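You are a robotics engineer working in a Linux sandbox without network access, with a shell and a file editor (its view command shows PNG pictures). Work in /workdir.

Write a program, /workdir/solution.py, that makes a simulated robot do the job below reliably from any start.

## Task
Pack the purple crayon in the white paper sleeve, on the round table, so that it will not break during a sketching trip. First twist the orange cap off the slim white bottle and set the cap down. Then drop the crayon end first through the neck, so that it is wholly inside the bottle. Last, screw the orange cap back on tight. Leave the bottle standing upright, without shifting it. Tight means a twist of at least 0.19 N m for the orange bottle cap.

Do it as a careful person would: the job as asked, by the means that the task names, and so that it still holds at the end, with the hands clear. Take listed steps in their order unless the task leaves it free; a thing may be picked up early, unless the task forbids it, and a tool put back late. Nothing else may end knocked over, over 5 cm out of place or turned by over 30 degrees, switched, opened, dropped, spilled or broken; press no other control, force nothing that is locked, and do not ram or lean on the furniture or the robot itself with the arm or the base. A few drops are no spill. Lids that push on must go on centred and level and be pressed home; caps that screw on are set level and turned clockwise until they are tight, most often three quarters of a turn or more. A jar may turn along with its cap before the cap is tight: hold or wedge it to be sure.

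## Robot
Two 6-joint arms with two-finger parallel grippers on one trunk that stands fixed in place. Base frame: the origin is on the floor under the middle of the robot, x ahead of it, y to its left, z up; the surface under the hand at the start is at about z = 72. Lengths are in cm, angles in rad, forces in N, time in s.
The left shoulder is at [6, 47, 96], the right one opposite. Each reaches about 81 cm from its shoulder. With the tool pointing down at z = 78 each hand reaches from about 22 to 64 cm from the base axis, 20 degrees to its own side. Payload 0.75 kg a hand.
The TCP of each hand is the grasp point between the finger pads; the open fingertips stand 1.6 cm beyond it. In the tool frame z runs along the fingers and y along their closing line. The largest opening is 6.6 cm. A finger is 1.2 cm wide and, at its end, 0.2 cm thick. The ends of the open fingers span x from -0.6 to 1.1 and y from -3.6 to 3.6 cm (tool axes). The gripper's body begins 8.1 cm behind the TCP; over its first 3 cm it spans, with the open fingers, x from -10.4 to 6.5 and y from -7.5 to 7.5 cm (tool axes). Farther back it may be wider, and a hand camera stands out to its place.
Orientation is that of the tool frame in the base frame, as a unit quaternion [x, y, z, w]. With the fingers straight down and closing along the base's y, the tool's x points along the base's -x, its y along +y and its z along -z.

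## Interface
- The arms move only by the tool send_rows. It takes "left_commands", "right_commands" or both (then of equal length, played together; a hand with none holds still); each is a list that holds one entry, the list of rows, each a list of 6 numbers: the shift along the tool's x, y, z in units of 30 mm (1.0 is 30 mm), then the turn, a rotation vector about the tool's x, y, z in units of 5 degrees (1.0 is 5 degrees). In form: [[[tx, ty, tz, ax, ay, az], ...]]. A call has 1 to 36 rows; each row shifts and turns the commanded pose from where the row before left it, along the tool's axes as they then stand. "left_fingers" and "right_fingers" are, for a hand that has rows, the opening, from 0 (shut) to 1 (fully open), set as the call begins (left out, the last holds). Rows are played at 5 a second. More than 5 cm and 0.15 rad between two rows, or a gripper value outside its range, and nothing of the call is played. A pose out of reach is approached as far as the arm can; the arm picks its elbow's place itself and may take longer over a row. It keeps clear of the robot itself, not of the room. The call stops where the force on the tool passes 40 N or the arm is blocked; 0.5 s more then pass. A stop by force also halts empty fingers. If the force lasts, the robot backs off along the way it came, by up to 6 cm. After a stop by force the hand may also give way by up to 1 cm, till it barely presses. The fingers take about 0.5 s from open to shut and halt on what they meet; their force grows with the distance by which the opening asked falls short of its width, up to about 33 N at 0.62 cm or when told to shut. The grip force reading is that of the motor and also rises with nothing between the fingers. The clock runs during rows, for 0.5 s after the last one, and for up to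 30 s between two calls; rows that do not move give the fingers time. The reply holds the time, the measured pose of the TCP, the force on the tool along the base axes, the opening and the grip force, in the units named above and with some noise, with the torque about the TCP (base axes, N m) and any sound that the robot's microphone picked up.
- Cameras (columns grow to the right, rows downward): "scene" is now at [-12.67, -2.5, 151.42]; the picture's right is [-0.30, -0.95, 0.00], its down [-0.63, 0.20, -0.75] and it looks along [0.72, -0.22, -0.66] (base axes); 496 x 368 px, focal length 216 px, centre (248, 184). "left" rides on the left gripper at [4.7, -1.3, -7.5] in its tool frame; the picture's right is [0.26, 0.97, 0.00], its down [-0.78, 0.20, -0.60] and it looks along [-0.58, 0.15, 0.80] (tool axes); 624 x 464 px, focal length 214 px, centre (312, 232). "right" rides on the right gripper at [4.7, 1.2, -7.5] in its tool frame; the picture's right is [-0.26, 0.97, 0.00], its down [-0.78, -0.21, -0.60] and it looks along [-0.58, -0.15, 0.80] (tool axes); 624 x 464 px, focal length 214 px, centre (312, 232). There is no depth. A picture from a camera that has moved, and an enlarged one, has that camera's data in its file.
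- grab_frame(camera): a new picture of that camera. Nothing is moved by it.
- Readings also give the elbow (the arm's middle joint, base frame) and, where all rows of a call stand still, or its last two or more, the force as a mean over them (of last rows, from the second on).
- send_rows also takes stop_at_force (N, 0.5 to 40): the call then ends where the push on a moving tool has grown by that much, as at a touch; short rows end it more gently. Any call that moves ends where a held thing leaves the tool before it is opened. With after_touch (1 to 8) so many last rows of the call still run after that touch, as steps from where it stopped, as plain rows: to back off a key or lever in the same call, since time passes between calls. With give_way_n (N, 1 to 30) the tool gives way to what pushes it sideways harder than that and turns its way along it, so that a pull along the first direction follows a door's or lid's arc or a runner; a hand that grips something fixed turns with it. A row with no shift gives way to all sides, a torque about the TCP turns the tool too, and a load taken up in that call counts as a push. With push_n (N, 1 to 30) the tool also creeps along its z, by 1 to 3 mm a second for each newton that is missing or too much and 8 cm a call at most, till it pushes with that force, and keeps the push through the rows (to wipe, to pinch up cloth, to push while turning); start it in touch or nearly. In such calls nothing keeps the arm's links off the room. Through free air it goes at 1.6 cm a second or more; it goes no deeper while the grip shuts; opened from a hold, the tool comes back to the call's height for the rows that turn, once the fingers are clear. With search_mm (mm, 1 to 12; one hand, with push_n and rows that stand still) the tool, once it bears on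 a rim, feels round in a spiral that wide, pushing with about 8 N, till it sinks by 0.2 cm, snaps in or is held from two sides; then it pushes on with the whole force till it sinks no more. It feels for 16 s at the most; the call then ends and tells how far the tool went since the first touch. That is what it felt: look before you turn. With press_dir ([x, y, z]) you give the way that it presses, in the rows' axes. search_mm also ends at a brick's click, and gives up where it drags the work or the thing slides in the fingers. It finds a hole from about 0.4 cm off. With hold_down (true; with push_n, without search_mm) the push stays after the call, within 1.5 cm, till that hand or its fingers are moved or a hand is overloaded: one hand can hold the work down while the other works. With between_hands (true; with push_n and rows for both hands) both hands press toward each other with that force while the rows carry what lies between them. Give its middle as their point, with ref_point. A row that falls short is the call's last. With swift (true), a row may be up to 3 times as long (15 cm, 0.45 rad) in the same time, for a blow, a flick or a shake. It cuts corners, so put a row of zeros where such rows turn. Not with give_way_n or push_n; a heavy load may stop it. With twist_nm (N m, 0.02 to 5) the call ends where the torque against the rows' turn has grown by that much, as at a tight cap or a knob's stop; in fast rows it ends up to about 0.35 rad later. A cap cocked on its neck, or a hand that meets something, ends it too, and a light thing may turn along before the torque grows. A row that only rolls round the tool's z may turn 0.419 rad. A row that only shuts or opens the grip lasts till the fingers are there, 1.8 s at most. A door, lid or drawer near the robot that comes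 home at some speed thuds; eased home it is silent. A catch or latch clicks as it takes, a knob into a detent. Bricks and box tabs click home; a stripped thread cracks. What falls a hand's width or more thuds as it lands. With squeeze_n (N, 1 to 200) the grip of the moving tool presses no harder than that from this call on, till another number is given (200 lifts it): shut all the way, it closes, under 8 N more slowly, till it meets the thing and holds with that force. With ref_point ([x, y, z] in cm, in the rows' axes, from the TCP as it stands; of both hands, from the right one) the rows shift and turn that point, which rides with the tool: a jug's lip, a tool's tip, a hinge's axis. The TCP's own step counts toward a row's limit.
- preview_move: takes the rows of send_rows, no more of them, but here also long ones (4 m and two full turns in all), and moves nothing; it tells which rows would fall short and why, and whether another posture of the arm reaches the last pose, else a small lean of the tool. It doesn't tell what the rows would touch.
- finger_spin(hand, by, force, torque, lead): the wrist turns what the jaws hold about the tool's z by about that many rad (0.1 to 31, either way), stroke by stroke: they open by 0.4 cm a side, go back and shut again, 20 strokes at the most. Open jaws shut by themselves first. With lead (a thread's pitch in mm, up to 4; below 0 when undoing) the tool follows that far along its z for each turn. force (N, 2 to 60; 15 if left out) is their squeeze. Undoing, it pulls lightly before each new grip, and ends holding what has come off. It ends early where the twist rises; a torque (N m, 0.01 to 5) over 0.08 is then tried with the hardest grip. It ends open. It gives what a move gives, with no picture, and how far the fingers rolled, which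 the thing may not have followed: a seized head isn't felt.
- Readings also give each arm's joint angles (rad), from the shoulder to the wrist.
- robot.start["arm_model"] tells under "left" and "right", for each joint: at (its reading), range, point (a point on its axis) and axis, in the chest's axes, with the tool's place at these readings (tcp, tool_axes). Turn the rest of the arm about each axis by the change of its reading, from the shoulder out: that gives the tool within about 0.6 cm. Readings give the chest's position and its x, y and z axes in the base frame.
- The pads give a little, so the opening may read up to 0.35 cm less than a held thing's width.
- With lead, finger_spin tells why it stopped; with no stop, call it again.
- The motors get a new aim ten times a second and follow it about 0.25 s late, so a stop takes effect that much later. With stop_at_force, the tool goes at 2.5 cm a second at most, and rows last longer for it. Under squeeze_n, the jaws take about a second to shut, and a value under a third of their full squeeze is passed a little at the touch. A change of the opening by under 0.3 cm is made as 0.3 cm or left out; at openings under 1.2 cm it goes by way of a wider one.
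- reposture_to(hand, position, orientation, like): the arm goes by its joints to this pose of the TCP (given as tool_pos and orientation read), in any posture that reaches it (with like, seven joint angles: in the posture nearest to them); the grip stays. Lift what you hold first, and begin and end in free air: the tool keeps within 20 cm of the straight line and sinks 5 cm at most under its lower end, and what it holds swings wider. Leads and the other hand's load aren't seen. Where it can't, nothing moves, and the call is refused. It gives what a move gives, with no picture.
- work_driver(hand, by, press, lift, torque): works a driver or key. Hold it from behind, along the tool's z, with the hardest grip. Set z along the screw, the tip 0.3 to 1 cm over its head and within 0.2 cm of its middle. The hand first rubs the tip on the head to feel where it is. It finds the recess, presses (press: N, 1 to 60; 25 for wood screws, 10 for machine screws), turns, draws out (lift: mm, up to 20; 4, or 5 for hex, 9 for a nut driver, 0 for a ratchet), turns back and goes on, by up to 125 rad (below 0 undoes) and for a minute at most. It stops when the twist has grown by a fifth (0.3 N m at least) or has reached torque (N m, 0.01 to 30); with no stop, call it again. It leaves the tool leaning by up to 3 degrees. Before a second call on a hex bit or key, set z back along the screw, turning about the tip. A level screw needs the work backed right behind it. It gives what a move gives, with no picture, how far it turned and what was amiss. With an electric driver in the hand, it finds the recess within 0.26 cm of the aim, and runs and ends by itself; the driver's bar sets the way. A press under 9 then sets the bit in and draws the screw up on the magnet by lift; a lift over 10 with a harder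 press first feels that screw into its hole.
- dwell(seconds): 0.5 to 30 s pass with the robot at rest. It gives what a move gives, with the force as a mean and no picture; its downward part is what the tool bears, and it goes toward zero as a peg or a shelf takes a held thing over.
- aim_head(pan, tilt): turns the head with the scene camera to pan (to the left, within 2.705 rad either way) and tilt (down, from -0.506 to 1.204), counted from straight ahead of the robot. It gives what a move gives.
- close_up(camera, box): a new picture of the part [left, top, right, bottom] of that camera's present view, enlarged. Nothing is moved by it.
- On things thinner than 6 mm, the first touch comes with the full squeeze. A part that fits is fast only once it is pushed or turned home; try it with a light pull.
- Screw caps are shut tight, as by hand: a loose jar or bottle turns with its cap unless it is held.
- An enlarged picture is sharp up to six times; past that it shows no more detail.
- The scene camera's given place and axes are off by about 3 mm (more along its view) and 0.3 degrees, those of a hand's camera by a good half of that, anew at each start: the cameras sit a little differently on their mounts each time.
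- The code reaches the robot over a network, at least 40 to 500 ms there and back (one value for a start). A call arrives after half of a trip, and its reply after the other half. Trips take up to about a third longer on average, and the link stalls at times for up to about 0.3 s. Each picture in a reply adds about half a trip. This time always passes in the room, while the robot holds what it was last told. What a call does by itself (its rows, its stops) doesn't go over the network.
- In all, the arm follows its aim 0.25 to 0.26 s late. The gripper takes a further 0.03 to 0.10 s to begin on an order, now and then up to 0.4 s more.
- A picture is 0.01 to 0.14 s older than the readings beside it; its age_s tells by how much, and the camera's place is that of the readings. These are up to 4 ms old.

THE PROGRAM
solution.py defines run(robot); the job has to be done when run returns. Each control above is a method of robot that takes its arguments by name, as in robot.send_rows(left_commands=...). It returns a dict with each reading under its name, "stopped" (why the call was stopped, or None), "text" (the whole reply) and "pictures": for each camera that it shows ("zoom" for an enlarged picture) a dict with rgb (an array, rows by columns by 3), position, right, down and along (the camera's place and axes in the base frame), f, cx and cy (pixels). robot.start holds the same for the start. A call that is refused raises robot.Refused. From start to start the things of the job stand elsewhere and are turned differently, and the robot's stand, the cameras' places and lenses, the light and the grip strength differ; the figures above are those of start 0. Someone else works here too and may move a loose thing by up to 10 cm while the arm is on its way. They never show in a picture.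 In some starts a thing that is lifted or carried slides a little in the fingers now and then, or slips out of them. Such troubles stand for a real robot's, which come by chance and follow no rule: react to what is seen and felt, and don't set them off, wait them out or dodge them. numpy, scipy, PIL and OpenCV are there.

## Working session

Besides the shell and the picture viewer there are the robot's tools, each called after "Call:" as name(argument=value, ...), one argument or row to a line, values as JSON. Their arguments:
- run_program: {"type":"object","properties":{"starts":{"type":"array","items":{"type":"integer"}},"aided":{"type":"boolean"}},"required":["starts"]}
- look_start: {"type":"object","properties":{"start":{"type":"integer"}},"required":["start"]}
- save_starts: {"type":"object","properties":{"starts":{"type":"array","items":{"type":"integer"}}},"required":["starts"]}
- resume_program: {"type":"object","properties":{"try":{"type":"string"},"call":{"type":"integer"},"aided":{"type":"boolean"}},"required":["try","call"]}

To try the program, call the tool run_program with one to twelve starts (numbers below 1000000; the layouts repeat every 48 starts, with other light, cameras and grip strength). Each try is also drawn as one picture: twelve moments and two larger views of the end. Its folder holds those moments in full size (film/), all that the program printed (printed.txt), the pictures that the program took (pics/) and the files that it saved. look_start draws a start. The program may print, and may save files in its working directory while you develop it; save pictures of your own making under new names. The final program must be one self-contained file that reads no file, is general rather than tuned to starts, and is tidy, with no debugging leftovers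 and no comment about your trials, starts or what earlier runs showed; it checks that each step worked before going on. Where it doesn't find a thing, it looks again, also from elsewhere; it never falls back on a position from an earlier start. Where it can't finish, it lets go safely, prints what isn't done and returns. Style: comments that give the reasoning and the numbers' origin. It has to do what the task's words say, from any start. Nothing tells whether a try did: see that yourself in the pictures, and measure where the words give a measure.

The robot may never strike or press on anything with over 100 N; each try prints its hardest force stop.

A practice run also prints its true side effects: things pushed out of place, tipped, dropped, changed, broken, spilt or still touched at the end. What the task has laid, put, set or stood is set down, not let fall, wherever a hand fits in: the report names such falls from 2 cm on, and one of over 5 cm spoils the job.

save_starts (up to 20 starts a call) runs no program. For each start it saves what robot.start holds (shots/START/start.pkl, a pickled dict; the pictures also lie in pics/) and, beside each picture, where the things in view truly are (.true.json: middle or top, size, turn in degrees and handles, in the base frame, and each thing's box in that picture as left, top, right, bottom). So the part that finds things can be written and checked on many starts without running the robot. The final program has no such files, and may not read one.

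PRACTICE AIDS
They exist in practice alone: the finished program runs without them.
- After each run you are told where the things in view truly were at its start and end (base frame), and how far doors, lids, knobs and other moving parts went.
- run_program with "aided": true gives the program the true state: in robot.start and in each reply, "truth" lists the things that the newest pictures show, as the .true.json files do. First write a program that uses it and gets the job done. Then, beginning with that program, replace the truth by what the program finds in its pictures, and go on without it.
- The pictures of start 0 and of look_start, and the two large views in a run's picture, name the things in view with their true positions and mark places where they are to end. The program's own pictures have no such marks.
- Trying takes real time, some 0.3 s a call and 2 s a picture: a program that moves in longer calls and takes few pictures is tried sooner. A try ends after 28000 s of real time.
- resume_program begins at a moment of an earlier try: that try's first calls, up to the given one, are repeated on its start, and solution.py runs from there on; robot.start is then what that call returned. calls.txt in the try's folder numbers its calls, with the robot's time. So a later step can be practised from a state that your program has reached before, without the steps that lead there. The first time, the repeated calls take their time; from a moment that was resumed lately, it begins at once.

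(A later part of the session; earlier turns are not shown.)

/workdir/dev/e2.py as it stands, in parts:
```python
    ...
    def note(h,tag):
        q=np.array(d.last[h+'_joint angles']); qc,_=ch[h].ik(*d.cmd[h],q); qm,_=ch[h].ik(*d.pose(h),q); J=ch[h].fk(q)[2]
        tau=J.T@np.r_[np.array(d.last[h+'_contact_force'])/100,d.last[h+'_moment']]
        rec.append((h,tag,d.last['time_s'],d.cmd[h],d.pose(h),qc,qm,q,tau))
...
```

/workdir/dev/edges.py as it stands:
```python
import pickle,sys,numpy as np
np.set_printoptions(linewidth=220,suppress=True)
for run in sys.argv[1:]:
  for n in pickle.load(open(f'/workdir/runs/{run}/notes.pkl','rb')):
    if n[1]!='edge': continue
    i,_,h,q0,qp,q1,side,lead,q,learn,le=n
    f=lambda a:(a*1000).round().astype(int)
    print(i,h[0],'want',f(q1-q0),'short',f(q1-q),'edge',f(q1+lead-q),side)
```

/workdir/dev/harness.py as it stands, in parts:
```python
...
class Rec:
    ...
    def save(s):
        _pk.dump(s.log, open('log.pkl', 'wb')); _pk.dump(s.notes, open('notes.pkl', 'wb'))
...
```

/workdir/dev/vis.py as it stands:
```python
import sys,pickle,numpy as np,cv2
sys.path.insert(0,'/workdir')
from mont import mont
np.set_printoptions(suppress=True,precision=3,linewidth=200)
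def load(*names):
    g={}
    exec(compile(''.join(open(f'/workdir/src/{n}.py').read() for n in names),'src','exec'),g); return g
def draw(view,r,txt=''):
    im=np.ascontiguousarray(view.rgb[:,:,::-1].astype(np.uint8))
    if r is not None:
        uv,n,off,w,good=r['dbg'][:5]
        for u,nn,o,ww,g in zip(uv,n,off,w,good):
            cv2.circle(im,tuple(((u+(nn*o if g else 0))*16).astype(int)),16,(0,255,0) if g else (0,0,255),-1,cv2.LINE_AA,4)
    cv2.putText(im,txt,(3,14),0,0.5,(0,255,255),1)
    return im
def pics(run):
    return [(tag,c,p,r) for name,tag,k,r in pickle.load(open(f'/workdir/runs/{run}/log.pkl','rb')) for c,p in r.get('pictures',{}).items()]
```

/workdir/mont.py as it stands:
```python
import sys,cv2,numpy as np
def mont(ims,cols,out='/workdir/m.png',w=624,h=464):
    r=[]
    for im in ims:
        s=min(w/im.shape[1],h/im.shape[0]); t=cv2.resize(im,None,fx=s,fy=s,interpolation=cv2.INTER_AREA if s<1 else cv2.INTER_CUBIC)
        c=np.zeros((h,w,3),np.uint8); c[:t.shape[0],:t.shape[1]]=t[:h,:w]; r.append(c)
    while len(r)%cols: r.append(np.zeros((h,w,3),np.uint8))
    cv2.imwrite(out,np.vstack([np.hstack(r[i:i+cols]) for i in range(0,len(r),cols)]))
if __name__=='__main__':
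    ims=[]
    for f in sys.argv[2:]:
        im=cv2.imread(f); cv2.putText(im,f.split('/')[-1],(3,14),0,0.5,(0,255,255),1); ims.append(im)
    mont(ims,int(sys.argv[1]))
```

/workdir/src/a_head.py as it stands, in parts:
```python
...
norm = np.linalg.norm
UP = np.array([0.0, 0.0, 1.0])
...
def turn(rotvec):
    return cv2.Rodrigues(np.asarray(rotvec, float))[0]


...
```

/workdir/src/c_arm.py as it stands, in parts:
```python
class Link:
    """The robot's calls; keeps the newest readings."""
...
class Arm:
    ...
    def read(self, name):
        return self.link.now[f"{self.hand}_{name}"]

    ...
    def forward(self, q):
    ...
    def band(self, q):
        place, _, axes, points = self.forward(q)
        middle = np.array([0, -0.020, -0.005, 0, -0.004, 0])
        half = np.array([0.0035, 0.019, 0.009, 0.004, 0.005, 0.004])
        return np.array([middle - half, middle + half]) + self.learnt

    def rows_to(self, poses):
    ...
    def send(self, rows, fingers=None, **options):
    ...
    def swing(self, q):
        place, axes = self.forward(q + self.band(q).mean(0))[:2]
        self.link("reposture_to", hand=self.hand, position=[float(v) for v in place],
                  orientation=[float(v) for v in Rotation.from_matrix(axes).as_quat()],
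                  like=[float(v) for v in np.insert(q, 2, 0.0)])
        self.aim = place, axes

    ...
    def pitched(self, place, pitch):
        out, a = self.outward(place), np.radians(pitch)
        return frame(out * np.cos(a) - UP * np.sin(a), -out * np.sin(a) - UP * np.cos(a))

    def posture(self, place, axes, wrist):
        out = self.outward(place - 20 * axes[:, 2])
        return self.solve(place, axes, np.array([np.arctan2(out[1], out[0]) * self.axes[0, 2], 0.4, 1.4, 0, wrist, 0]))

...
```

View /workdir/m.png

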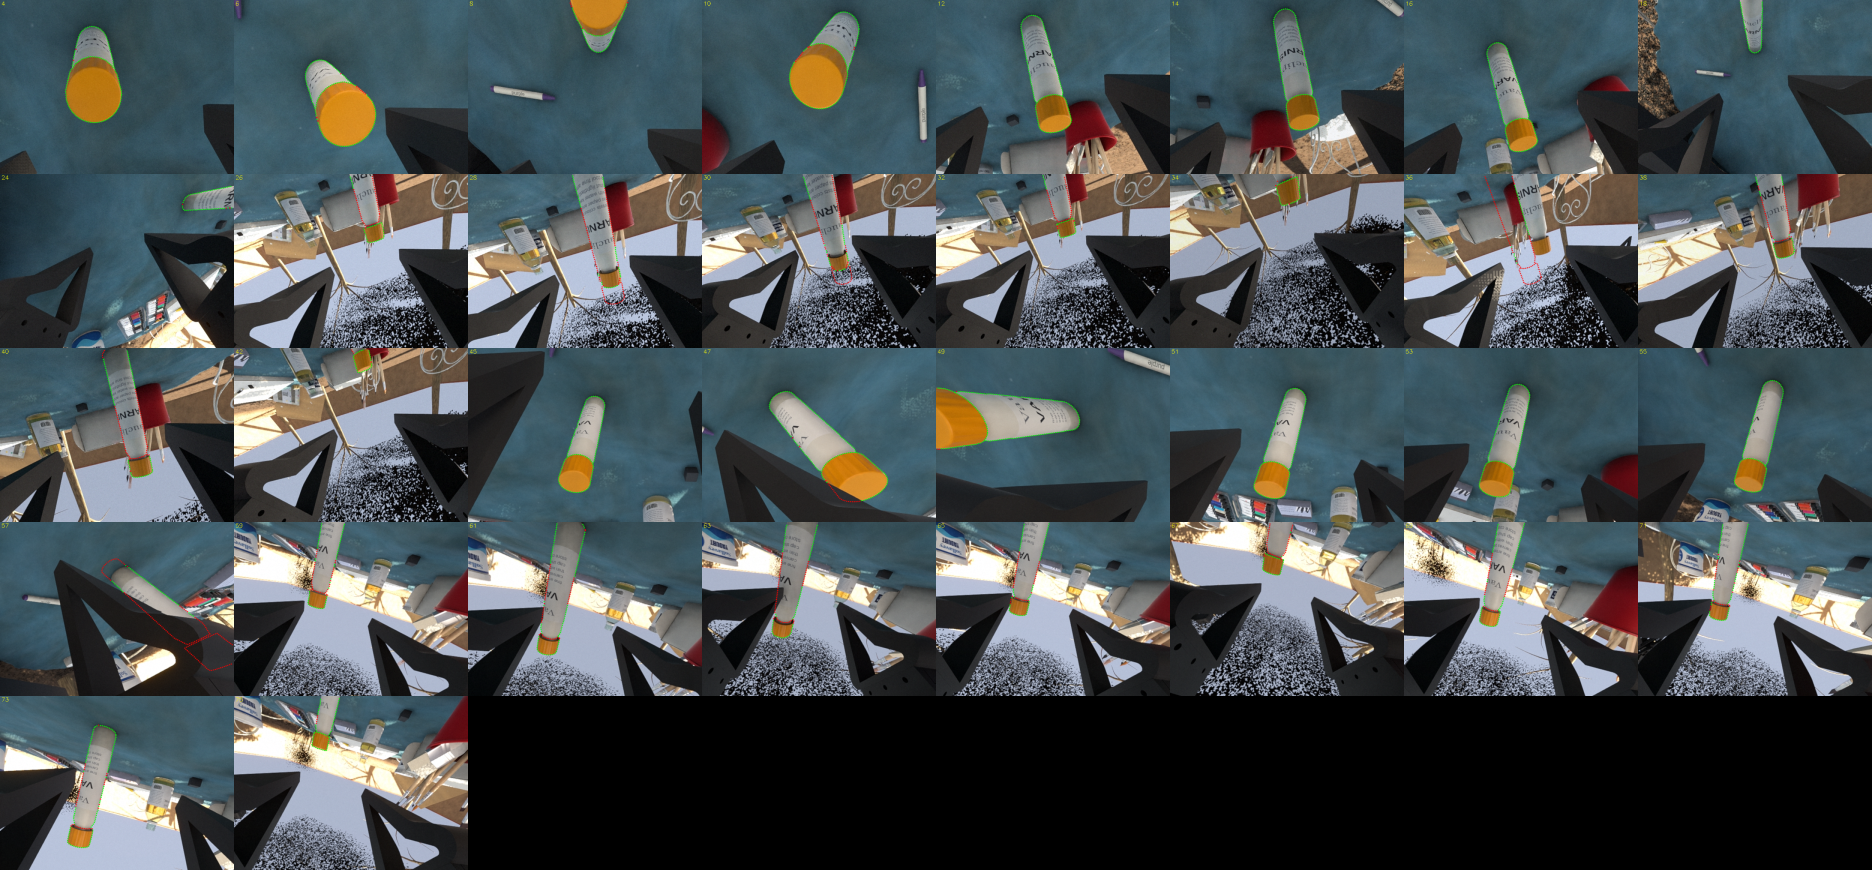

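```bash
cd /workdir && cat > dev/an8.py <<'E'
import sys; sys.path.insert(0,'/workdir/dev')
from vis import *
from scipy.optimize import least_squares
g=load('a_head','b_vision','c_arm'); globals().update(g)
data=pickle.load(open('dev/cal.pkl','rb'))
class R0: pass
for (run,h),D in data.items():
    log=pickle.load(open(f'runs/{run}/log.pkl','rb'))
    rb=R0(); rb.start=log[0][3]; link=Link(rb); A=Arm(link,h)
    D=[d for d in D if d[3][1]>0.7 and d[3][0]>0.35]
    def resid(x,show=False):
        out=[]
        for q,m,a,share,b,sig,aim in D:
            p,R=A.forward(q+x[:6])[:2]
            E=turn(x[9:12])
            m2=E@(m-A.lens)+A.lens+x[6:9]
            e=p+R@m2-(b+10*UP); t=(R@E@a)[:2]
            if show: print('   ',q.round(2),e.round(2),np.degrees(t).round(2),np.round(share,2))
            out+=list(e/np.hypot(sig[:3],0.1))+list(t/np.hypot(sig[3:].max(),0.003))
        return np.append(out,np.append(x[:6]/0.06,np.append(x[6:9]/0.15,x[9:12]/0.004)))
    r=least_squares(resid,np.zeros(12),loss='soft_l1')
    print(run,h,'offs deg',np.degrees(r.x[:6]).round(2),'cam',r.x[6:9].round(2),np.degrees(r.x[9:]).round(2)); resid(r.x,True)
E
python dev/an8.py
```

```text
010_start17 right offs deg [-0.19 -1.73  2.37  2.88 -4.01  1.59] cam [-0.27 -0.12  0.26] [0.05 0.04 0.02]
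    [ 0.76  0.64  0.96  0.    1.54 -0.  ] [0.17 0.19 0.17] [0.09 0.06] [0.96 1.  ]
    [0.76 0.55 1.17 0.   1.44 1.49] [0.1  0.18 0.02] [0.11 0.08] [0.98 0.91]
    [ 0.76  0.38  1.47 -0.    1.3   2.9 ] [0.04 0.03 0.52] [ 0.04 -0.01] [1.  0.9]
    [ 0.76  0.51  1.18  0.    1.43 -1.5 ] [0.19 0.06 0.06] [0.12 0.08] [0.97 0.91]
    [ 0.76  0.17  1.92  0.    0.63 -0.01] [-0.12 -0.13 -0.19] [-0.29 -0.2 ] [1. 1.]
    [ 0.48  0.22  1.85  0.56  0.8  -1.23] [-0.22  0.05 -0.15] [ 0.03 -0.24] [1. 1.]
    [ 1.04  0.22  1.85 -0.57  0.8   1.24] [ 0.09 -0.12 -0.1 ] [-0.28  0.03] [1. 1.]
    [ 0.76  0.47  2.6  -0.   -1.06 -0.  ] [-0.18 -0.04  0.06] [1.26 0.88] [0.37 0.88]
010_start17 left offs deg [-1.65  0.31 -0.57  3.04  2.5   1.1 ] cam [-0.19 -0.11  0.01] [-0.03  0.09  0.02]
    [ 0.98  0.82  0.64  0.    1.67 -0.  ] [-0.    0.03 -0.07] [-0.31  0.09] [1. 1.]
    [ 0.98  0.69  0.94  0.    1.54 -1.5 ] [-0.05  0.04 -0.02] [-0.31  0.26] [0.98 0.76]
    [ 0.98  0.68  0.96 -0.    1.53  1.49] [-0.02  0.23  0.16] [-0.35  0.35] [0.99 0.97]
    [ 0.98  0.68  1.09 -0.01  0.95  0.01] [ 0.   -0.04 -0.  ] [-0.2  0.2] [1. 1.]
    [ 1.18  0.75  0.96 -0.42  1.08  0.94] [-0.03 -0.01 -0.03] [-0.22  0.14] [1. 1.]
    [ 0.79  0.75  0.95  0.41  1.09 -0.93] [-0.   -0.    0.05] [-0.07  0.34] [1. 1.]
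    [ 0.98  0.65  1.97  0.   -0.89 -0.  ] [-0.07  0.12 -0.08] [ 1.41 -1.67] [0.5  0.85]
    [ 0.98  0.86  1.77 -0.   -0.88 -0.  ] [ 0.04 -0.04  0.04] [ 0.91 -0.87] [0.57 0.87]
    [ 0.98  0.93  1.58 -0.   -0.77 -0.  ] [-0.06  0.05 -0.07] [ 0.84 -0.75] [0.5 0.8]
    [ 0.98  0.74  1.8   0.   -0.77 -0.  ] [-0.07  0.05 -0.05] [ 1.42 -1.71] [0.54 0.81]
    [ 1.21  0.81  1.71  0.75 -0.91 -0.41] [-0.1   0.01 -0.09] [ 1.84 -0.89] [0.56 0.97]
    [ 0.76  0.81  1.71 -0.75 -0.9   0.41] [ 0.04  0.16 -0.11] [ 0.71 -2.2 ] [0.71 0.72]
    [ 0.98  0.66  1.99 -0.   -0.64  0.  ] [ 0.19 -0.12 -0.02] [ 0.59 -0.51] [0.67 0.88]
    [ 0.98  0.4   2.12 -0.01 -0.75 -0.  ] [-0.03  0.04  0.02] [ 1.53 -2.05] [0.85 1.  ]
010_start19 right offs deg [-0.04  1.03 -1.1  -1.78  1.96 -2.41] cam [-0.19 -0.1   0.05] [-0.05  0.11  0.  ]
    [ 0.79  0.28  1.56  0.    1.3  -0.  ] [-0.05 -0.12 -0.13] [ 0.04 -0.06] [1.   0.99]
    [ 0.8   0.22  1.68 -0.    1.26  1.5 ] [-0.01 -0.14 -0.09] [ 0.07 -0.13] [1.   0.98]
    [0.8  0.07 1.9  0.   1.17 2.89] [-0.1 -0.1  0.7] [-0.05 -0.34] [1. 1.]
    [ 0.8   0.18  1.69 -0.    1.25 -1.49] [-0.07 -0.04 -0.11] [-0.03 -0.17] [1.   0.98]
    [ 0.8  -0.13  2.28  0.01  0.56 -0.02] [0.06 0.03 0.11] [-0.34 -0.21] [1. 1.]
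    [ 0.43 -0.05  2.21  0.63  0.76 -1.4 ] [ 0.04 -0.14  0.05] [-0.21 -0.47] [1. 1.]
    [ 1.17 -0.04  2.19 -0.63  0.77  1.4 ] [-0.09  0.16  0.15] [-0.43 -0.13] [1. 1.]
    [ 0.8   0.44  2.77  0.01 -1.49  0.01] [-0.28 -0.   -0.51] [0.79 0.71] [0.4  0.79]
    [ 0.26  0.58  2.64 -0.87 -1.46 -0.07] [ 0.01 -0.25 -0.51] [1.02 2.65] [0.54 1.  ]
    [ 1.33  0.58  2.62  0.87 -1.45  0.07] [-0.99  0.11 -0.92] [-1.62 -1.43] [0.53 0.82]
    [ 0.81 -0.16  3.03  0.01 -1.14 -0.  ] [-0.23 -0.03  0.1 ] [0.51 0.25] [0.76 0.9 ]
010_start19 left offs deg [ 0.72  1.35 -1.1  -4.    0.77  0.87] cam [-0.28 -0.1   0.32] [-0.13  0.29  0.02]
    [ 1.12  0.81  0.65 -0.    1.66  0.  ] [-0.01  0.01 -0.1 ] [0.1  0.42] [1. 1.]
    [ 1.12  0.68  0.95  0.    1.53 -1.5 ] [-0.11  0.01  0.04] [-0.02  0.74] [1.  0.8]
    [1.12 0.68 0.95 0.   1.53 1.49] [-0.07  0.26  0.29] [0.04 1.11] [0.85 0.98]
    [1.12 0.69 1.03 0.   0.97 0.  ] [ 0.1  -0.03  0.01] [-0.04  0.33] [1. 1.]
    [ 1.32  0.79  0.9  -0.4   1.11  0.92] [ 0.11 -0.01  0.06] [0.02 0.22] [1. 1.]
    [ 0.93  0.79  0.89  0.41  1.11 -0.92] [-0.    0.14 -0.07] [-0.13  0.56] [0.99 1.  ]
    [ 1.12  0.67  1.94  0.   -0.88 -0.01] [-0.15  0.17 -0.1 ] [ 0.36 -0.55] [0.63 0.89]
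    [ 1.12  0.87  1.73  0.   -0.87 -0.01] [-0.06 -0.05 -0.02] [ 0.18 -0.24] [0.69 0.87]
    [ 1.12  0.75  1.77  0.   -0.75 -0.01] [-0.1   0.16 -0.09] [ 0.47 -0.64] [0.74 0.89]
    [ 1.12  0.75  1.78  0.   -0.96 -0.01] [ 0.01  0.02 -0.03] [-0.6   1.47] [0.48 0.81]
    [ 1.34  0.82  1.68  0.76 -0.89 -0.42] [-0.29 -0.04 -0.09] [ 1.14 -0.48] [0.76 0.93]
    [ 0.9   0.83  1.67 -0.75 -0.89  0.42] [ 0.04  0.28 -0.15] [-0.23 -0.2 ] [0.76 0.9 ]
    [ 1.12  0.67  1.97 -0.01 -0.62  0.  ] [ 0.01 -0.2  -0.06] [-0.07  0.12] [0.69 0.88]
    [ 1.12  0.42  2.09 -0.   -0.74  0.  ] [-0.01  0.08  0.14] [ 0.76 -1.25] [0.87 0.94]
```

```bash
cd /workdir && python dev/edges.py 005_start13 007_start13 008_start13 | cut -c1-170; python - <<'E'
import pickle
log=pickle.load(open('/workdir/runs/010_start17/log.pkl','rb'))
for i in (3,4): print(log[i][0],log[i][3].keys())
print(log[4][3]['text'])
print(log[3][3]['text'])
E
```

```text
2 r want [ -5  23  13   2 -33 -11] short [ -2   1 -11  -1  12   0] edge [-5  0 -7  3  3 -4] [0. 1. 1. 1. 0. 0.]
3 r want [ -2   1 -10  -1  12   0] short [ 3 -7  0  0  2  0] edge [ -2  -7 -14  -4   3   0] [0.  1.  0.  0.  1.  0.5]
4 r want [ 3 -7  0  0  2  0] short [-3 -5 -1  1 -3 -2] edge [  0 -44 -10   0   0  -2] [1.  0.  0.5 0.5 1.  0.5]
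5 r want [-3 -5 -1  1 -2 -2] short [-1 -4 -7  3  7  3] edge [ -4 -47 -21   3   8  -1] [0.  0.  0.  0.5 0.  0. ]
8 l want [  -2  420 -358    3  -78   -5] short [ 5 -4 -2  4  2  0] edge [  1  -5 -16   8  -7  -4] [0. 1. 0. 1. 0. 0.]
9 l want [ 5 -4 -2  4  2  0] short [ 0 -1  0  0 -3 -2] edge [  4 -40 -15   8  -2  -2] [1.  0.  0.  1.  1.  0.5]
11 l want [  35  170 -387   56  234  -37] short [-3 -2 -4 -3  3  0] edge [  0  -6 -19   4   2  -4] [1. 1. 0. 1. 1. 0.]
12 l want [-3 -2 -4 -3  3  0] short [-3 -2  0 -7  1  6] edge [ -3 -41 -19 -11   3   6] [0.  0.  0.  0.  1.  0.5]
13 l want [-3 -2  0 -7  2  6] short [-1 -2 -1 -2  2  7] edge [ -8 -45  -8 -11   4  11] [0.  0.  0.5 0.  1.  1. ]
14 l want [-1 -2 -1 -2  2  7] short [ 2 -1  5 -1 -4  1] edge [ -5 -47 -14 -12   2  10] [0. 0. 0. 0. 1. 1.]
16 l want [ -3  10   3  -8 -29  -3] short [ 1 -5 -4  5  3  1] edge [ -5 -11   0  -6  -5  -3] [0. 1. 1. 0. 0. 0.]
17 l want [ 1 -5 -4  5  3  1] short [-1  1 -2  1 -5 -4] edge [  0 -47 -17   6  -2   6] [1. 0. 0. 1. 1. 1.]
18 l want [-1  1 -2  1 -5 -4] short [ 1  1  2 -3  3 -1] edge [ -2 -27 -15  -4  -2  -4] [0.5 0.5 0.  0.5 0.  0. ]
19 l want [ 1  1  2 -3  3 -1] short [ 0  0 -2 -1 -4 -1] edge [ -2 -10  -1  -8  -5   1] [0.5 1.  1.  0.  1.  0.5]
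24 r want [ -10   56  103   26 -157  -15] short [ 3  2  5  1 -5  2] edge [-1 -4  1  4  1  0] [0. 1. 1. 1. 0. 0.]
25 r want [ 3  2  6  1 -5  2] short [ 2  0  2 -1 -4  2] edge [ 3 -4  2 -1 -1  6] [1.  1.  1.  0.5 0.  1. ]
26 r want [ 2  0  2 -1 -4  2] short [ 0  0 -5  2  5 -1] edge [  5 -25  -4  -2   4   5] [1.  0.5 1.  0.  0.  1. ]
27 r want [ 0  0 -5  2  5 -1] short [ 0  0 10 -3 -1 -2] edge [  2 -25  -9   1   0  -2] [0.5 0.5 0.  1.  1.  0. ]
29 r want [-3  2  5 -4  4 -4] short [ 1  2 -1  1 -5  0] edge [-1 -2 -4 -1 -5 -3] [0. 1. 1. 0. 1. 0.]
30 r want [ 1  2 -1  1 -5  0] short [ 0  1 -4 -2  2  1] edge [  6   0 -15  -1   5   2] [1.  1.  0.  1.  0.  0.5]
70 r want [ 0 -6 -7  0 13  0] short [ 0 -5  0  2  6  0] edge [  0 -44 -14   2   7   0] [0.5 0.  0.  0.5 1.  0.5]
72 r want [  0 -13 -11   2  24   1] short [ -1 -11  -3   0   9  -2] edge [ -1 -50 -17   4  10   2] [0.5 0.  0.  1.  1.  1. ]
74 r want [ -1 -25 -25  -1  44  -1] short [ -1 -17   6  -1   4  -1] edge [ -1 -56  -8  -1   5  -5] [0.5 0.  0.  0.5 1.  0. ]
76 r want [   9  -40  -40  -26   71 2793] short [  0 -12   5   0  10  -3] edge [  4 -51  -9  -4  11   1] [1. 0. 0. 0. 1. 1.]
78 r want [-171 -356  570    0 -211    1] short [ 3  0 -7 -2 16  4] edge [ -1 -48  -3  -2   7   0] [0.  0.  1.  0.5 0.  0. ]
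82 r want [   2  322  141    1 -463    0] short [ -3 -17  19   1  -5  -3] edge [  1 -18  17   5  -2  -2] [1.  1.  1.  1.  0.  0.5]
83 r want [ -3 -17  19   1  -5  -3] short [-1 -9  1 -6  7  4] edge [ -2 -57  11   1   6   3] [0. 0. 1. 1. 0. 0.]
84 r want [-1 -9  1 -6  7  4] short [-1  5  1  1 -2 -8] edge [ -3 -51   1  -3   7  -6] [0.  0.  0.5 0.  1.  1. ]
85 r want [-1  5  1  1 -2 -8] short [ 3  1  1 -6 -3  4] edge [ -2 -12   2  -4   1   7] [0.  1.  0.5 1.  0.  0. ]
87 r want [  1  27   0   0 -27   1] short [ 1 -4  7  0 -3  1] edge [  3 -16  -2  -2  -1   1] [1.  1.  0.  0.5 0.  0.5]
89 r want [  1   9   7   0 -16   1] short [ 0 -4  2  2 -4 -1] edge [  1 -16  13   0  -2   0] [1.  1.  1.  0.5 0.  0.5]
91 r want [ 1  6 -4  0 -2  1] short [ 0 -2  8  2 -4 -1] edge [  0 -14  -2  -1  -2  -1] [0.5 1.  0.  0.5 0.  0.5]
93 r want [  1   5   8   0 -13   1] short [  1   5   7   0 -10   3] edge [ 1 -7 18 -3 -8  3] [0.5 1.  1.  0.5 0.  0.5]
95 r want [  1  12   8   0 -20   1] short [  1  14   3   0 -13  10] edge [  2   2  14  -3 -11   5] [1.  1.  1.  0.5 0.  1. ]
99 r want [   6 -409 -153    1  562    5] short [ 4  7 -3  0  0  1] edge [  5 -45 -13  -2   8  -3] [1. 0. 0. 1. 1. 1.]
100 r want [ 178  608 -925    2  345    2] short [  2   0 -10   0   6  -4] edge [  6 -12 -23  -1  13   2] [1. 1. 0. 1. 1. 0.]
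102 r want [    2  -589  1064     0 -1005    -4] short [-2  0 -6  2 -3 -3] edge [  4 -46   5   1  -1   0] [1. 0. 1. 1. 0. 0.]
104 r want [   -2   -72   541     2 -1175    -3] short [ 5 -2  0  6  2  1] edge [  2 -15   6   4   1  -2] [0. 1. 1. 0. 0. 1.]
76 r want [9 0 0 0 0 9] short [-1  0  0  0  9 -3] edge [  2 -20  -5   0   5   1] [1.  0.5 0.5 0.5 0.5 1. ]
77 r want [-1  0  0  0  9 -3] short [ 1  0 -5  0  9  1] edge [ -2 -20 -10   0  10  -3] [0.  0.5 0.5 0.5 1.  0. ]
78 r want [ 1  0 -5  0  9  1] short [ 1  0 -3  0 -2  1] edge [  4 -20 -17   0  11   2] [1.  0.5 0.  0.5 1.  1. ]
79 r want [ 1  0 -3  0 -2  1] short [-1  0  1  2  5 -1] edge [  4 -20 -15   2  -4   2] [1.  0.5 0.  0.5 0.  1. ]
81 r want [-1  4  7  2 -4 -1] short [ 1  3 -4 -2  1  4] edge [-2  2  0  2 -4  0] [0. 1. 1. 1. 0. 0.]
83 r want [  1   7   2  -2 -10   3] short [0 5 1 0 0 1] edge [ 5  4  5 -4 -4  3] [1. 1. 1. 0. 0. 1.]
85 r want [  0  10   7   1 -10   1] short [ 1 10  5  3  2  1] edge [ 2  9  9  3 -3  3] [0.5 1.  1.  0.5 0.  1. ]
87 r want [ 1 14 11  3 -9  1] short [ 1 18  4  2  2  1] edge [ 2 17  8  6 -2  0] [0.5 1.  1.  1.  0.  0.5]
89 r want [ 1 22 10  2 -8  0] short [ 2 24 -3  2  4  0] edge [ 6 23  1  6 -1  0] [1.  1.  1.  1.  0.  0.5]
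91 r want [-1 25 -1  2  2 -3] short [-1 22  4  3 -3  1] edge [ -3  21 -11   7   9  -2] [0. 1. 0. 1. 1. 0.]
93 r want [-4 22  4  3 -3 -2] short [-1 23  2  0 -5  0] edge [ -4  22   6   4 -10  -3] [0. 1. 1. 1. 0. 0.]
95 r want [-4 23  2  0 -5 -2] short [-3 23  1  0 -2  1] edge [-6 22  5  0 -6 -3] [0.  1.  1.  0.5 0.  0. ]
reposture_to dict_keys(['stopped', 'text', 'time_s', 'left_tool_pos', 'left_orientation', 'left_contact_force', 'left_moment', 'left_grip_width', 'left_grip_force', 'left_joint angles', 'left_elbow', 'right_tool_pos', 'right_orientation', 'right_contact_force', 'right_moment', 'right_grip_width', 'right_grip_force', 'right_joint angles', 'right_elbow', 'chest position', 'chest axes', 'head pan, tilt', 'truth', 'pictures'])
close_up dict_keys(['stopped', 'text', '3.29 times; it has an f, cx and cy of its own', 'truth', 'pictures'])
3.29 times; it has an f, cx and cy of its own
time_s: 6.0
left_tool_pos: [24.09, 37.93, 104.12]
left_orientation: [0.228, 0.974, 0.0, 0.003]
left_contact_force: [8.2, -5.3, 3.8]
left_moment: [0.14, 0.22, 0.07]
left_grip_width: 6.6
left_grip_force: 0.0
left_joint angles: [0.466, -0.524, 0.0, 2.124, -0.002, 1.538, 0.005]
left_elbow: [-2.8, 51.41, 125.0]
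right_tool_pos: [44.39, -10.76, 95.59]
right_orientation: [-0.369, 0.93, 0.001, 0.003]
right_contact_force: [-15.1, -16.2, -2.9]
right_moment: [-0.22, 0.39, 0.02]
right_grip_width: 6.6
right_grip_force: 0.1
right_joint angles: [0.756, 0.641, 0.0, 0.96, 0.0, 1.536, 0.0]
right_elbow: [22.49, -31.38, 116.51]
chest position: [0.01, 0.0, 96.0]
chest axes: [[1.0, 0.0001, 0.0], [-0.0001, 1.0, 0.0], [0.0, 0.0, 1.0]]
head pan, tilt: [-0.497, 1.025]
```

```bash
cd /workdir && cat > dev/an9.py <<'E'
import pickle,numpy as np
from scipy.spatial.transform import Rotation as Ro
np.set_printoptions(suppress=True,precision=4,linewidth=200)
log=pickle.load(open('/workdir/runs/010_start17/log.pkl','rb'))
s=log[0][3]; print(s['head pan, tilt']); print(s['arm_model']['left'])
for h,sg in (('right',np.array([1,1,1,1,1,1])),('left',np.array([-1,1,1,-1,1,-1]))):
    m=s['arm_model'][h]; P=np.array(m['point']); at=np.array(m['at'])
    up=np.linalg.norm(P[3]-P[1]); fo=np.linalg.norm(P[5]-P[3]); ha=np.linalg.norm(m['tcp']-P[5])
    kink=np.arccos((P[3]-P[1])[2]/up)-at[1]; print(up,fo,ha,kink)
    E=[];F=[]
    for l in log:
        r=l[3]
        if h+'_tool_pos' not in r: continue
        q=np.array(r[h+'_joint angles'])[[0,1,3,4,5,6]]*sg
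        R=(Ro.from_euler('ZY',[q[0],q[1]+q[2]])*Ro.from_euler('ZYZ',q[3:])).as_matrix()
        Z=Ro.from_euler('Z',q[0]).as_matrix()
        p=P[1]+[0,0,96]+Z@(up*np.array([np.sin(q[1]+kink),0,np.cos(q[1]+kink)])+fo*np.array([np.sin(q[1]+q[2]),0,np.cos(q[1]+q[2])]))+ha*R[:,2]
        E.append(p-r[h+'_tool_pos']); F.append(Ro.from_matrix(R@Ro.from_quat(r[h+'_orientation']).as_matrix().T).as_rotvec())
    print(h,np.mean(E,0),np.std(E,0),np.mean(F,0),np.std(F,0))
E
python dev/an9.py
cat > dev/e9.py <<'E'

def run(robot):
    robot=Rec(robot); link=Link(robot)
    try:
        L,R=Arm(link,'left'),Arm(link,'right')
        b=np.array([40,-8,72.]); Rr=R.pitched(b,90); q0=R.posture(b+[0,0,24],Rr,1.4)[0]; R.swing(q0)
        mid=R.band(q0).mean(0); amp=np.array([.014,.040,.024,.014,.014,.014])
        u=list(np.linspace(0,1,6)[1:])+list(np.linspace(1,-1,25)[1:])+list(np.linspace(-1,1,25)[1:])+[1,1,1,0,0,0]
        for k in u:
            c=q0+mid+k*amp
            R.send(R.rows_to([R.forward(c)[:2]]))
            q=R.joints; link.note('loop',c-q0,q-q0,np.array(R.read('joint angles'))[R.live]-q0,R.read('tool_pos'))
    finally: robot.save()
E
cat src/a_head.py src/b_vision.py src/c_arm.py dev/harness.py dev/e9.py > solution.py
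```

```text
[-0.497, 1.025]
{'at': [1.06099, 0.33458, 0.00017, 1.1294, 0.00227, 1.69018, 1.05907], 'range': [[-3.05433, 3.05433], [-1.81514, 1.22173], [0.0, 0.0], [0.03491, 3.10669], [-3.05433, 3.05433], [-1.8326, 2.19911], [-3.05433, 3.05433]], 'point': [[6.0, 47.0, -4.81], [6.0, 47.0, 0.0], [6.0, 47.0, 0.0], [13.55, 33.49, 26.38], [23.26, 16.13, 28.51], [28.11, 7.45, 29.58], [28.02, 7.56, 19.1]], 'axis': [[0.0, 0.0, -1.0], [0.8729, 0.488, 0.0], [0.0, 0.0, 0.0], [0.8729, 0.488, 0.0], [-0.4852, 0.8679, -0.1065], [0.873, 0.4878, -0.0023], [0.0081, -0.0099, 0.9999]], 'slides': [False, False, False, False, False, False, False], 'tcp': [27.95, 7.65, 9.6], 'tool_axes': [[-1.0, 0.0014, 0.0074], [0.0014, 1.0, 0.0099], [-0.0073, 0.0099, -0.9999]]}
30.582795817256475 30.001808278835462 19.97069352826787 0.1958207242192522
right [ 0.0029 -0.0089  0.0037] [0.0182 0.0235 0.0226] [-0.0003  0.0002  0.0005] [0.001  0.001  0.0014]
30.584751102469347 30.005252873455344 19.981641574205053 0.19598496634821638
left [-0.0116 -0.0002 -0.0203] [0.0282 0.0279 0.0367] [ 0.0008  0.0008 -0.001 ] [0.0009 0.0015 0.0012]
```

Call:
run_program(
  starts=[19],
  aided=true,
)

```text
start 19: the program ran to its end; ended at 55 s after 60 calls; force stops 0; side effects: none; picture: runs/011_start19/film.png
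truly, at the start (base frame, cm): empty varnish bottle middle [36.3, -16.0, 79.5], turned 129.0 degrees; crayon middle [45.2, 4.0, 72.4], turned -52.0 degrees; orange bottle cap middle [36.3, -16.0, 86.6], turned 129.0 degrees; white bottle cap middle [33.5, -43.6, 73.1], turned -135.0 degrees; narrow white paintbrush middle [65.7, 7.6, 79.2], turned -157.0 degrees
truly, at the end (base frame, cm): empty varnish bottle middle [36.3, -16.0, 79.5], turned 129.0 degrees; crayon middle [45.2, 4.0, 72.4], turned -52.0 degrees; orange bottle cap middle [36.3, -16.0, 86.6], turned 129.0 degrees; narrow white paintbrush middle [65.7, 7.6, 79.2], turned -157.0 degrees; black round paintbrush middle [70.6, 4.9, 84.4], turned -153.0 degrees; wide white paintbrush middle [68.7, 7.6, 79.3], turned -138.0 degrees; fine round paintbrush middle [70.8, 6.0, 83.2], turned -130.0 degrees; capped round paintbrush middle [71.9, 6.5, 85.7], turned -147.0 degrees; brown round paintbrush middle [71.2, 6.4, 82.8], turned -130.0 degrees; red brush pot middle [66.7, 9.1, 77.0], turned -135.0 degrees; orange round paintbrush middle [72.1, 8.5, 84.0], turned -142.0 degrees; medium flat paintbrush middle [70.7, 11.4, 82.1], turned -99.0 degrees; small dark flat paintbrush middle [70.0, 12.5, 81.7], turned -114.0 degrees; wide orange flat paintbrush middle [69.0, 14.6, 83.9], turned -107.0 degrees; dark flat paintbrush middle [70.5, 13.3, 83.5], turned -115.0 degrees; dark putty eraser middle [72.5, -6.4, 72.9]
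```

```bash
cd /workdir && cat > dev/an10.py <<'E'
import pickle,numpy as np,cv2
N=[n for n in pickle.load(open('/workdir/runs/011_start19/notes.pkl','rb')) if n[1]=='loop']
C=np.array([n[2] for n in N])*1000; Q=np.array([n[3] for n in N])*1000
np.set_printoptions(suppress=True,precision=1,linewidth=200)
for c,q,n in zip(C,Q,N): print(c,q,c-q)
E
python dev/an10.py
```

```text
[  2.8 -12.   -0.2   2.8  -1.2   2.8] [ 0.2 -8.1  8.3  0.2  1.4  5.7] [ 2.6 -3.9 -8.5  2.6 -2.6 -2.9]
[ 5.6 -4.   4.6  5.6  1.6  5.6] [2.  3.9 8.1 5.1 4.2 2.7] [ 3.6 -7.9 -3.5  0.5 -2.6  2.9]
[8.4 4.  9.4 8.4 4.4 8.4] [ 6.3 12.5  6.8  6.8  5.1  5.7] [ 2.1 -8.5  2.6  1.6 -0.7  2.7]
[11.2 12.  14.2 11.2  7.2 11.2] [ 8.1 19.6 10.6 11.7  4.8  7.7] [ 3.1 -7.6  3.6 -0.5  2.4  3.5]
[14. 20. 19. 14. 10. 14.] [12.3 30.1  9.9 11.8 11.5 10.7] [  1.7 -10.1   9.1   2.2  -1.5   3.3]
[12.8 16.7 17.  12.8  8.8 12.8] [12.6 30.4 15.1 11.9 17.5 10.7] [  0.3 -13.7   1.9   0.9  -8.7   2.1]
[11.7 13.3 15.  11.7  7.7 11.7] [12.5 29.8 15.2 11.9 15.9 10.7] [ -0.9 -16.5  -0.2  -0.2  -8.2   1. ]
[10.5 10.  13.  10.5  6.5 10.5] [11.6 30.4 15.5 11.5  8.9 10.7] [ -1.1 -20.4  -2.5  -1.   -2.4  -0.2]
[ 9.3  6.7 11.   9.3  5.3  9.3] [12.  30.7 14.9  9.7 10.1 10.7] [ -2.6 -24.1  -3.9  -0.4  -4.8  -1.4]
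[8.2 3.3 9.  8.2 4.2 8.2] [12.  29.3 11.4  9.7 13.4 10.7] [ -3.8 -26.   -2.4  -1.5  -9.2  -2.5]
[7. 0. 7. 7. 3. 7.] [10.9 30.1  9.8  7.  11.3 10.7] [ -3.9 -30.1  -2.8  -0.   -8.3  -3.7]
[ 5.8 -3.3  5.   5.8  1.8  5.8] [ 8.5 29.6  3.4  6.9 15.2  9.7] [ -2.7 -32.9   1.6  -1.1 -13.4  -3.9]
[ 4.7 -6.7  3.   4.7  0.7  4.7] [ 8.8 29.3  1.4  3.  10.3  9.7] [ -4.1 -36.    1.6   1.7  -9.6  -5. ]
[  3.5 -10.    1.    3.5  -0.5   3.5] [ 6.6 28.6 -2.2  2.9 10.1  7.7] [ -3.1 -38.6   3.2   0.6 -10.6  -4.2]
[  2.3 -13.3  -1.    2.3  -1.7   2.3] [ 6.1 28.2 -2.8  2.7  7.7  7.7] [ -3.8 -41.6   1.8  -0.4  -9.4  -5.4]
[  1.2 -16.7  -3.    1.2  -2.8   1.2] [ 4.9 27.7 -2.2  2.7  6.6  7.7] [ -3.8 -44.4  -0.8  -1.5  -9.4  -6.5]
[  0. -20.  -5.   0.  -4.   0.] [ 3.6 27.6 -3.   1.9 -3.3  5.7] [ -3.6 -47.6  -2.   -1.9  -0.7  -5.7]
[ -1.2 -23.3  -7.   -1.2  -5.2  -1.2] [ 1.6 26.7 -2.2  1.9 -3.9  3.7] [ -2.7 -50.1  -4.8  -3.1  -1.2  -4.9]
[ -2.3 -26.7  -9.   -2.3  -6.3  -2.3] [ 1.1 18.7 -1.5 -0.3 -7.9  3.7] [ -3.5 -45.4  -7.5  -2.1   1.5  -6. ]
[ -3.5 -30.  -11.   -3.5  -7.5  -3.5] [-0.1 18.  -4.1  0.  -4.   3.7] [ -3.4 -48.   -6.9  -3.5  -3.5  -7.2]
[ -4.7 -33.3 -13.   -4.7  -8.7  -4.7] [-2.1 15.  -5.6 -2.4 -3.5  0.7] [ -2.5 -48.3  -7.4  -2.3  -5.2  -5.4]
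[ -5.8 -36.7 -15.   -5.8  -9.8  -5.8] [-3.2 13.5 -6.8 -3.  -6.   0.7] [ -2.7 -50.2  -8.2  -2.8  -3.9  -6.5]
[ -7. -40. -17.  -7. -11.  -7.] [-5.5 10.6 -6.9 -3.1 -5.6 -1.3] [ -1.5 -50.6 -10.1  -3.9  -5.4  -5.7]
[ -8.2 -43.3 -19.   -8.2 -12.2  -8.2] [ -5.8  10.2 -14.2  -5.2  -5.6  -2.3] [ -2.3 -53.5  -4.8  -2.9  -6.5  -5.9]
[ -9.3 -46.7 -21.   -9.3 -13.3  -9.3] [ -7.9   8.  -22.1  -7.2  -5.   -2.3] [ -1.5 -54.7   1.1  -2.1  -8.4  -7. ]
[-10.5 -50.  -23.  -10.5 -14.5 -10.5] [ -8.6   5.3 -21.3  -7.5  -5.9  -2.3] [ -1.9 -55.3  -1.7  -3.   -8.6  -8.2]
[-11.7 -53.3 -25.  -11.7 -15.7 -11.7] [-10.6   3.8 -30.8  -7.1  -6.5 -11.3] [ -1.1 -57.1   5.8  -4.5  -9.2  -0.4]
[-12.8 -56.7 -27.  -12.8 -16.8 -12.8] [-10.5  -1.2 -29.4 -12.1 -10.3 -11.3] [ -2.3 -55.5   2.4  -0.7  -6.6  -1.5]
[-14. -60. -29. -14. -18. -14.] [-12.1  -5.9 -29.8 -11.9 -10.8 -11.3] [ -1.9 -54.1   0.8  -2.1  -7.2  -2.7]
[-12.8 -56.7 -27.  -12.8 -16.8 -12.8] [-12.7  -7.3 -29.8 -12.2 -13.1 -11.3] [ -0.2 -49.4   2.8  -0.7  -3.8  -1.5]
[-11.7 -53.3 -25.  -11.7 -15.7 -11.7] [-12.4  -8.2 -26.2 -10.1 -12.1 -11.3] [  0.8 -45.2   1.2  -1.6  -3.6  -0.4]
[-10.5 -50.  -23.  -10.5 -14.5 -10.5] [-12.3  -8.4 -24.5 -10.  -14.2 -11.3] [  1.8 -41.6   1.5  -0.5  -0.3   0.8]
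[ -9.3 -46.7 -21.   -9.3 -13.3  -9.3] [-12.1  -8.2 -18.1  -9.  -14.9 -11.3] [  2.8 -38.5  -2.9  -0.4   1.6   2. ]
[ -8.2 -43.3 -19.   -8.2 -12.2  -8.2] [ -9.3  -8.2 -14.3 -10.4 -15.1  -9.3] [  1.2 -35.1  -4.7   2.3   2.9   1.1]
[ -7. -40. -17.  -7. -11.  -7.] [ -9.3  -8.8 -14.3  -5.4 -12.7  -9.3] [  2.3 -31.2  -2.7  -1.6   1.7   2.3]
[ -5.8 -36.7 -15.   -5.8  -9.8  -5.8] [ -7.8  -8.7  -5.7  -5.2 -16.2  -9.3] [  2.  -28.   -9.3  -0.6   6.4   3.5]
[ -4.7 -33.3 -13.   -4.7  -8.7  -4.7] [-6.7 -8.9 -5.4 -4.8 -7.9 -9.3] [  2.1 -24.4  -7.6   0.1  -0.8   4.6]
[ -3.5 -30.  -11.   -3.5  -7.5  -3.5] [-4.5 -9.  -9.3 -5.5 -5.7 -8.3] [  1.  -21.   -1.7   2.   -1.8   4.8]
[ -2.3 -26.7  -9.   -2.3  -6.3  -2.3] [-3.5 -8.5 -9.1 -5.1 -7.7 -6.3] [  1.2 -18.2   0.1   2.8   1.4   4. ]
[ -1.2 -23.3  -7.   -1.2  -5.2  -1.2] [-3.3 -8.1 -9.2 -3.  -3.  -6.3] [  2.1 -15.2   2.2   1.9  -2.1   5.1]
[  0. -20.  -5.   0.  -4.   0.] [-2.4 -7.9 -9.3 -3.4 -3.3 -6.3] [  2.4 -12.1   4.3   3.4  -0.7   6.3]
[  1.2 -16.7  -3.    1.2  -2.8   1.2] [ 0.  -5.9 -5.5 -1.9  1.5  0.7] [  1.1 -10.8   2.5   3.1  -4.3   0.5]
[  2.3 -13.3  -1.    2.3  -1.7   2.3] [ 1.3 -1.5 -6.  -0.2  4.3  0.7] [  1.1 -11.8   5.    2.5  -6.    1.6]
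[  3.5 -10.    1.    3.5  -0.5   3.5] [ 1.1 -0.7  0.2  2.7  1.1  0.7] [ 2.4 -9.3  0.8  0.8 -1.6  2.8]
[ 4.7 -6.7  3.   4.7  0.7  4.7] [ 4.4  7.4 -0.   2.5  8.4  2.7] [  0.2 -14.1   3.    2.2  -7.7   2. ]
[ 5.8 -3.3  5.   5.8  1.8  5.8] [5.2 8.4 4.6 2.8 2.5 3.7] [  0.6 -11.7   0.4   3.1  -0.7   2.1]
[7. 0. 7. 7. 3. 7.] [ 5.4 10.4  8.2  4.9  1.6  3.7] [  1.6 -10.4  -1.2   2.1   1.4   3.3]
[8.2 3.3 9.  8.2 4.2 8.2] [ 6.7 11.   8.4  7.   1.4  3.7] [ 1.5 -7.7  0.6  1.2  2.7  4.5]
[ 9.3  6.7 11.   9.3  5.3  9.3] [ 8.4 14.9 12.3  6.8  6.5  3.7] [ 0.9 -8.2 -1.3  2.5 -1.1  5.6]
[10.5 10.  13.  10.5  6.5 10.5] [10.1 15.8 20.   8.8  1.8  5.7] [ 0.4 -5.8 -7.   1.7  4.7  4.8]
[11.7 13.3 15.  11.7  7.7 11.7] [11.9 19.6 20.   9.7  6.3  7.7] [-0.2 -6.2 -5.   2.   1.4  4. ]
[12.8 16.7 17.  12.8  8.8 12.8] [13.3 20.3 25.   9.8  4.8  9.7] [-0.5 -3.7 -8.   3.   4.   3.1]
[14. 20. 19. 14. 10. 14.] [13.  29.1 24.4 13.7 11.4  9.7] [ 1.  -9.1 -5.4  0.3 -1.4  4.3]
[14. 20. 19. 14. 10. 14.] [12.9 32.6 22.4 13.6 13.1  9.7] [  1.1 -12.6  -3.4   0.4  -3.1   4.3]
[14. 20. 19. 14. 10. 14.] [13.  32.5 22.2 13.7 13.   9.7] [  1.  -12.5  -3.2   0.3  -3.    4.3]
[14. 20. 19. 14. 10. 14.] [13.1 33.5 20.3 13.7 13.7  9.7] [  0.9 -13.5  -1.3   0.3  -3.7   4.3]
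[  0. -20.  -5.   0.  -4.   0.] [ 6.  30.3 12.9  1.7 -0.6  5.7] [ -6.  -50.3 -17.9  -1.7  -3.4  -5.7]
[  0. -20.  -5.   0.  -4.   0.] [ 6.4 23.7 13.9 -2.1 -9.   5.7] [ -6.4 -43.7 -18.9   2.1   5.   -5.7]
[  0. -20.  -5.   0.  -4.   0.] [ 6.4 23.4 13.5 -2.2 -9.1  5.7] [ -6.4 -43.4 -18.5   2.2   5.1  -5.7]
```

```bash
cd /workdir && cat > dev/e9.py <<'E'

def run(robot):
    robot=Rec(robot); link=Link(robot)
    try:
        L,R=Arm(link,'left'),Arm(link,'right')
        b=np.array([44,-6,72.]); Rr=R.pitched(b,90); q0=R.posture(b+[0,0,24],Rr,1.4)[0]; R.swing(q0)
        def show(tag): print(tag,((R.joints-q0)*1000).round(1),R.read('tool_pos'),link.now['chest position'],link.now['time_s'])
        for i in range(10): R.send([[0.]*6]); show('zero')
        for i in range(4): link('dwell',seconds=1); show('dwell')
        for i in range(12): R.send([[0,0,0.001*(-1)**i,0,0,0]]); show('tiny')
        for i in range(12): R.send([[0,0,0.03*(-1)**i,0,0,0]]); show('1mm')
        for i in range(12): R.send([[0,0,0.2,0,0,0],[0,0,-0.2,0,0,0]]); show('6mm')
        for i in range(12): R.send([[0,0,0.02,0,0,0]]*10+[[0,0,-0.02,0,0,0]]*10); show('6mm slow')
    finally: robot.save()
E
cat src/a_head.py src/b_vision.py src/c_arm.py dev/harness.py dev/e9.py > solution.py
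```

```text
(no output)
```

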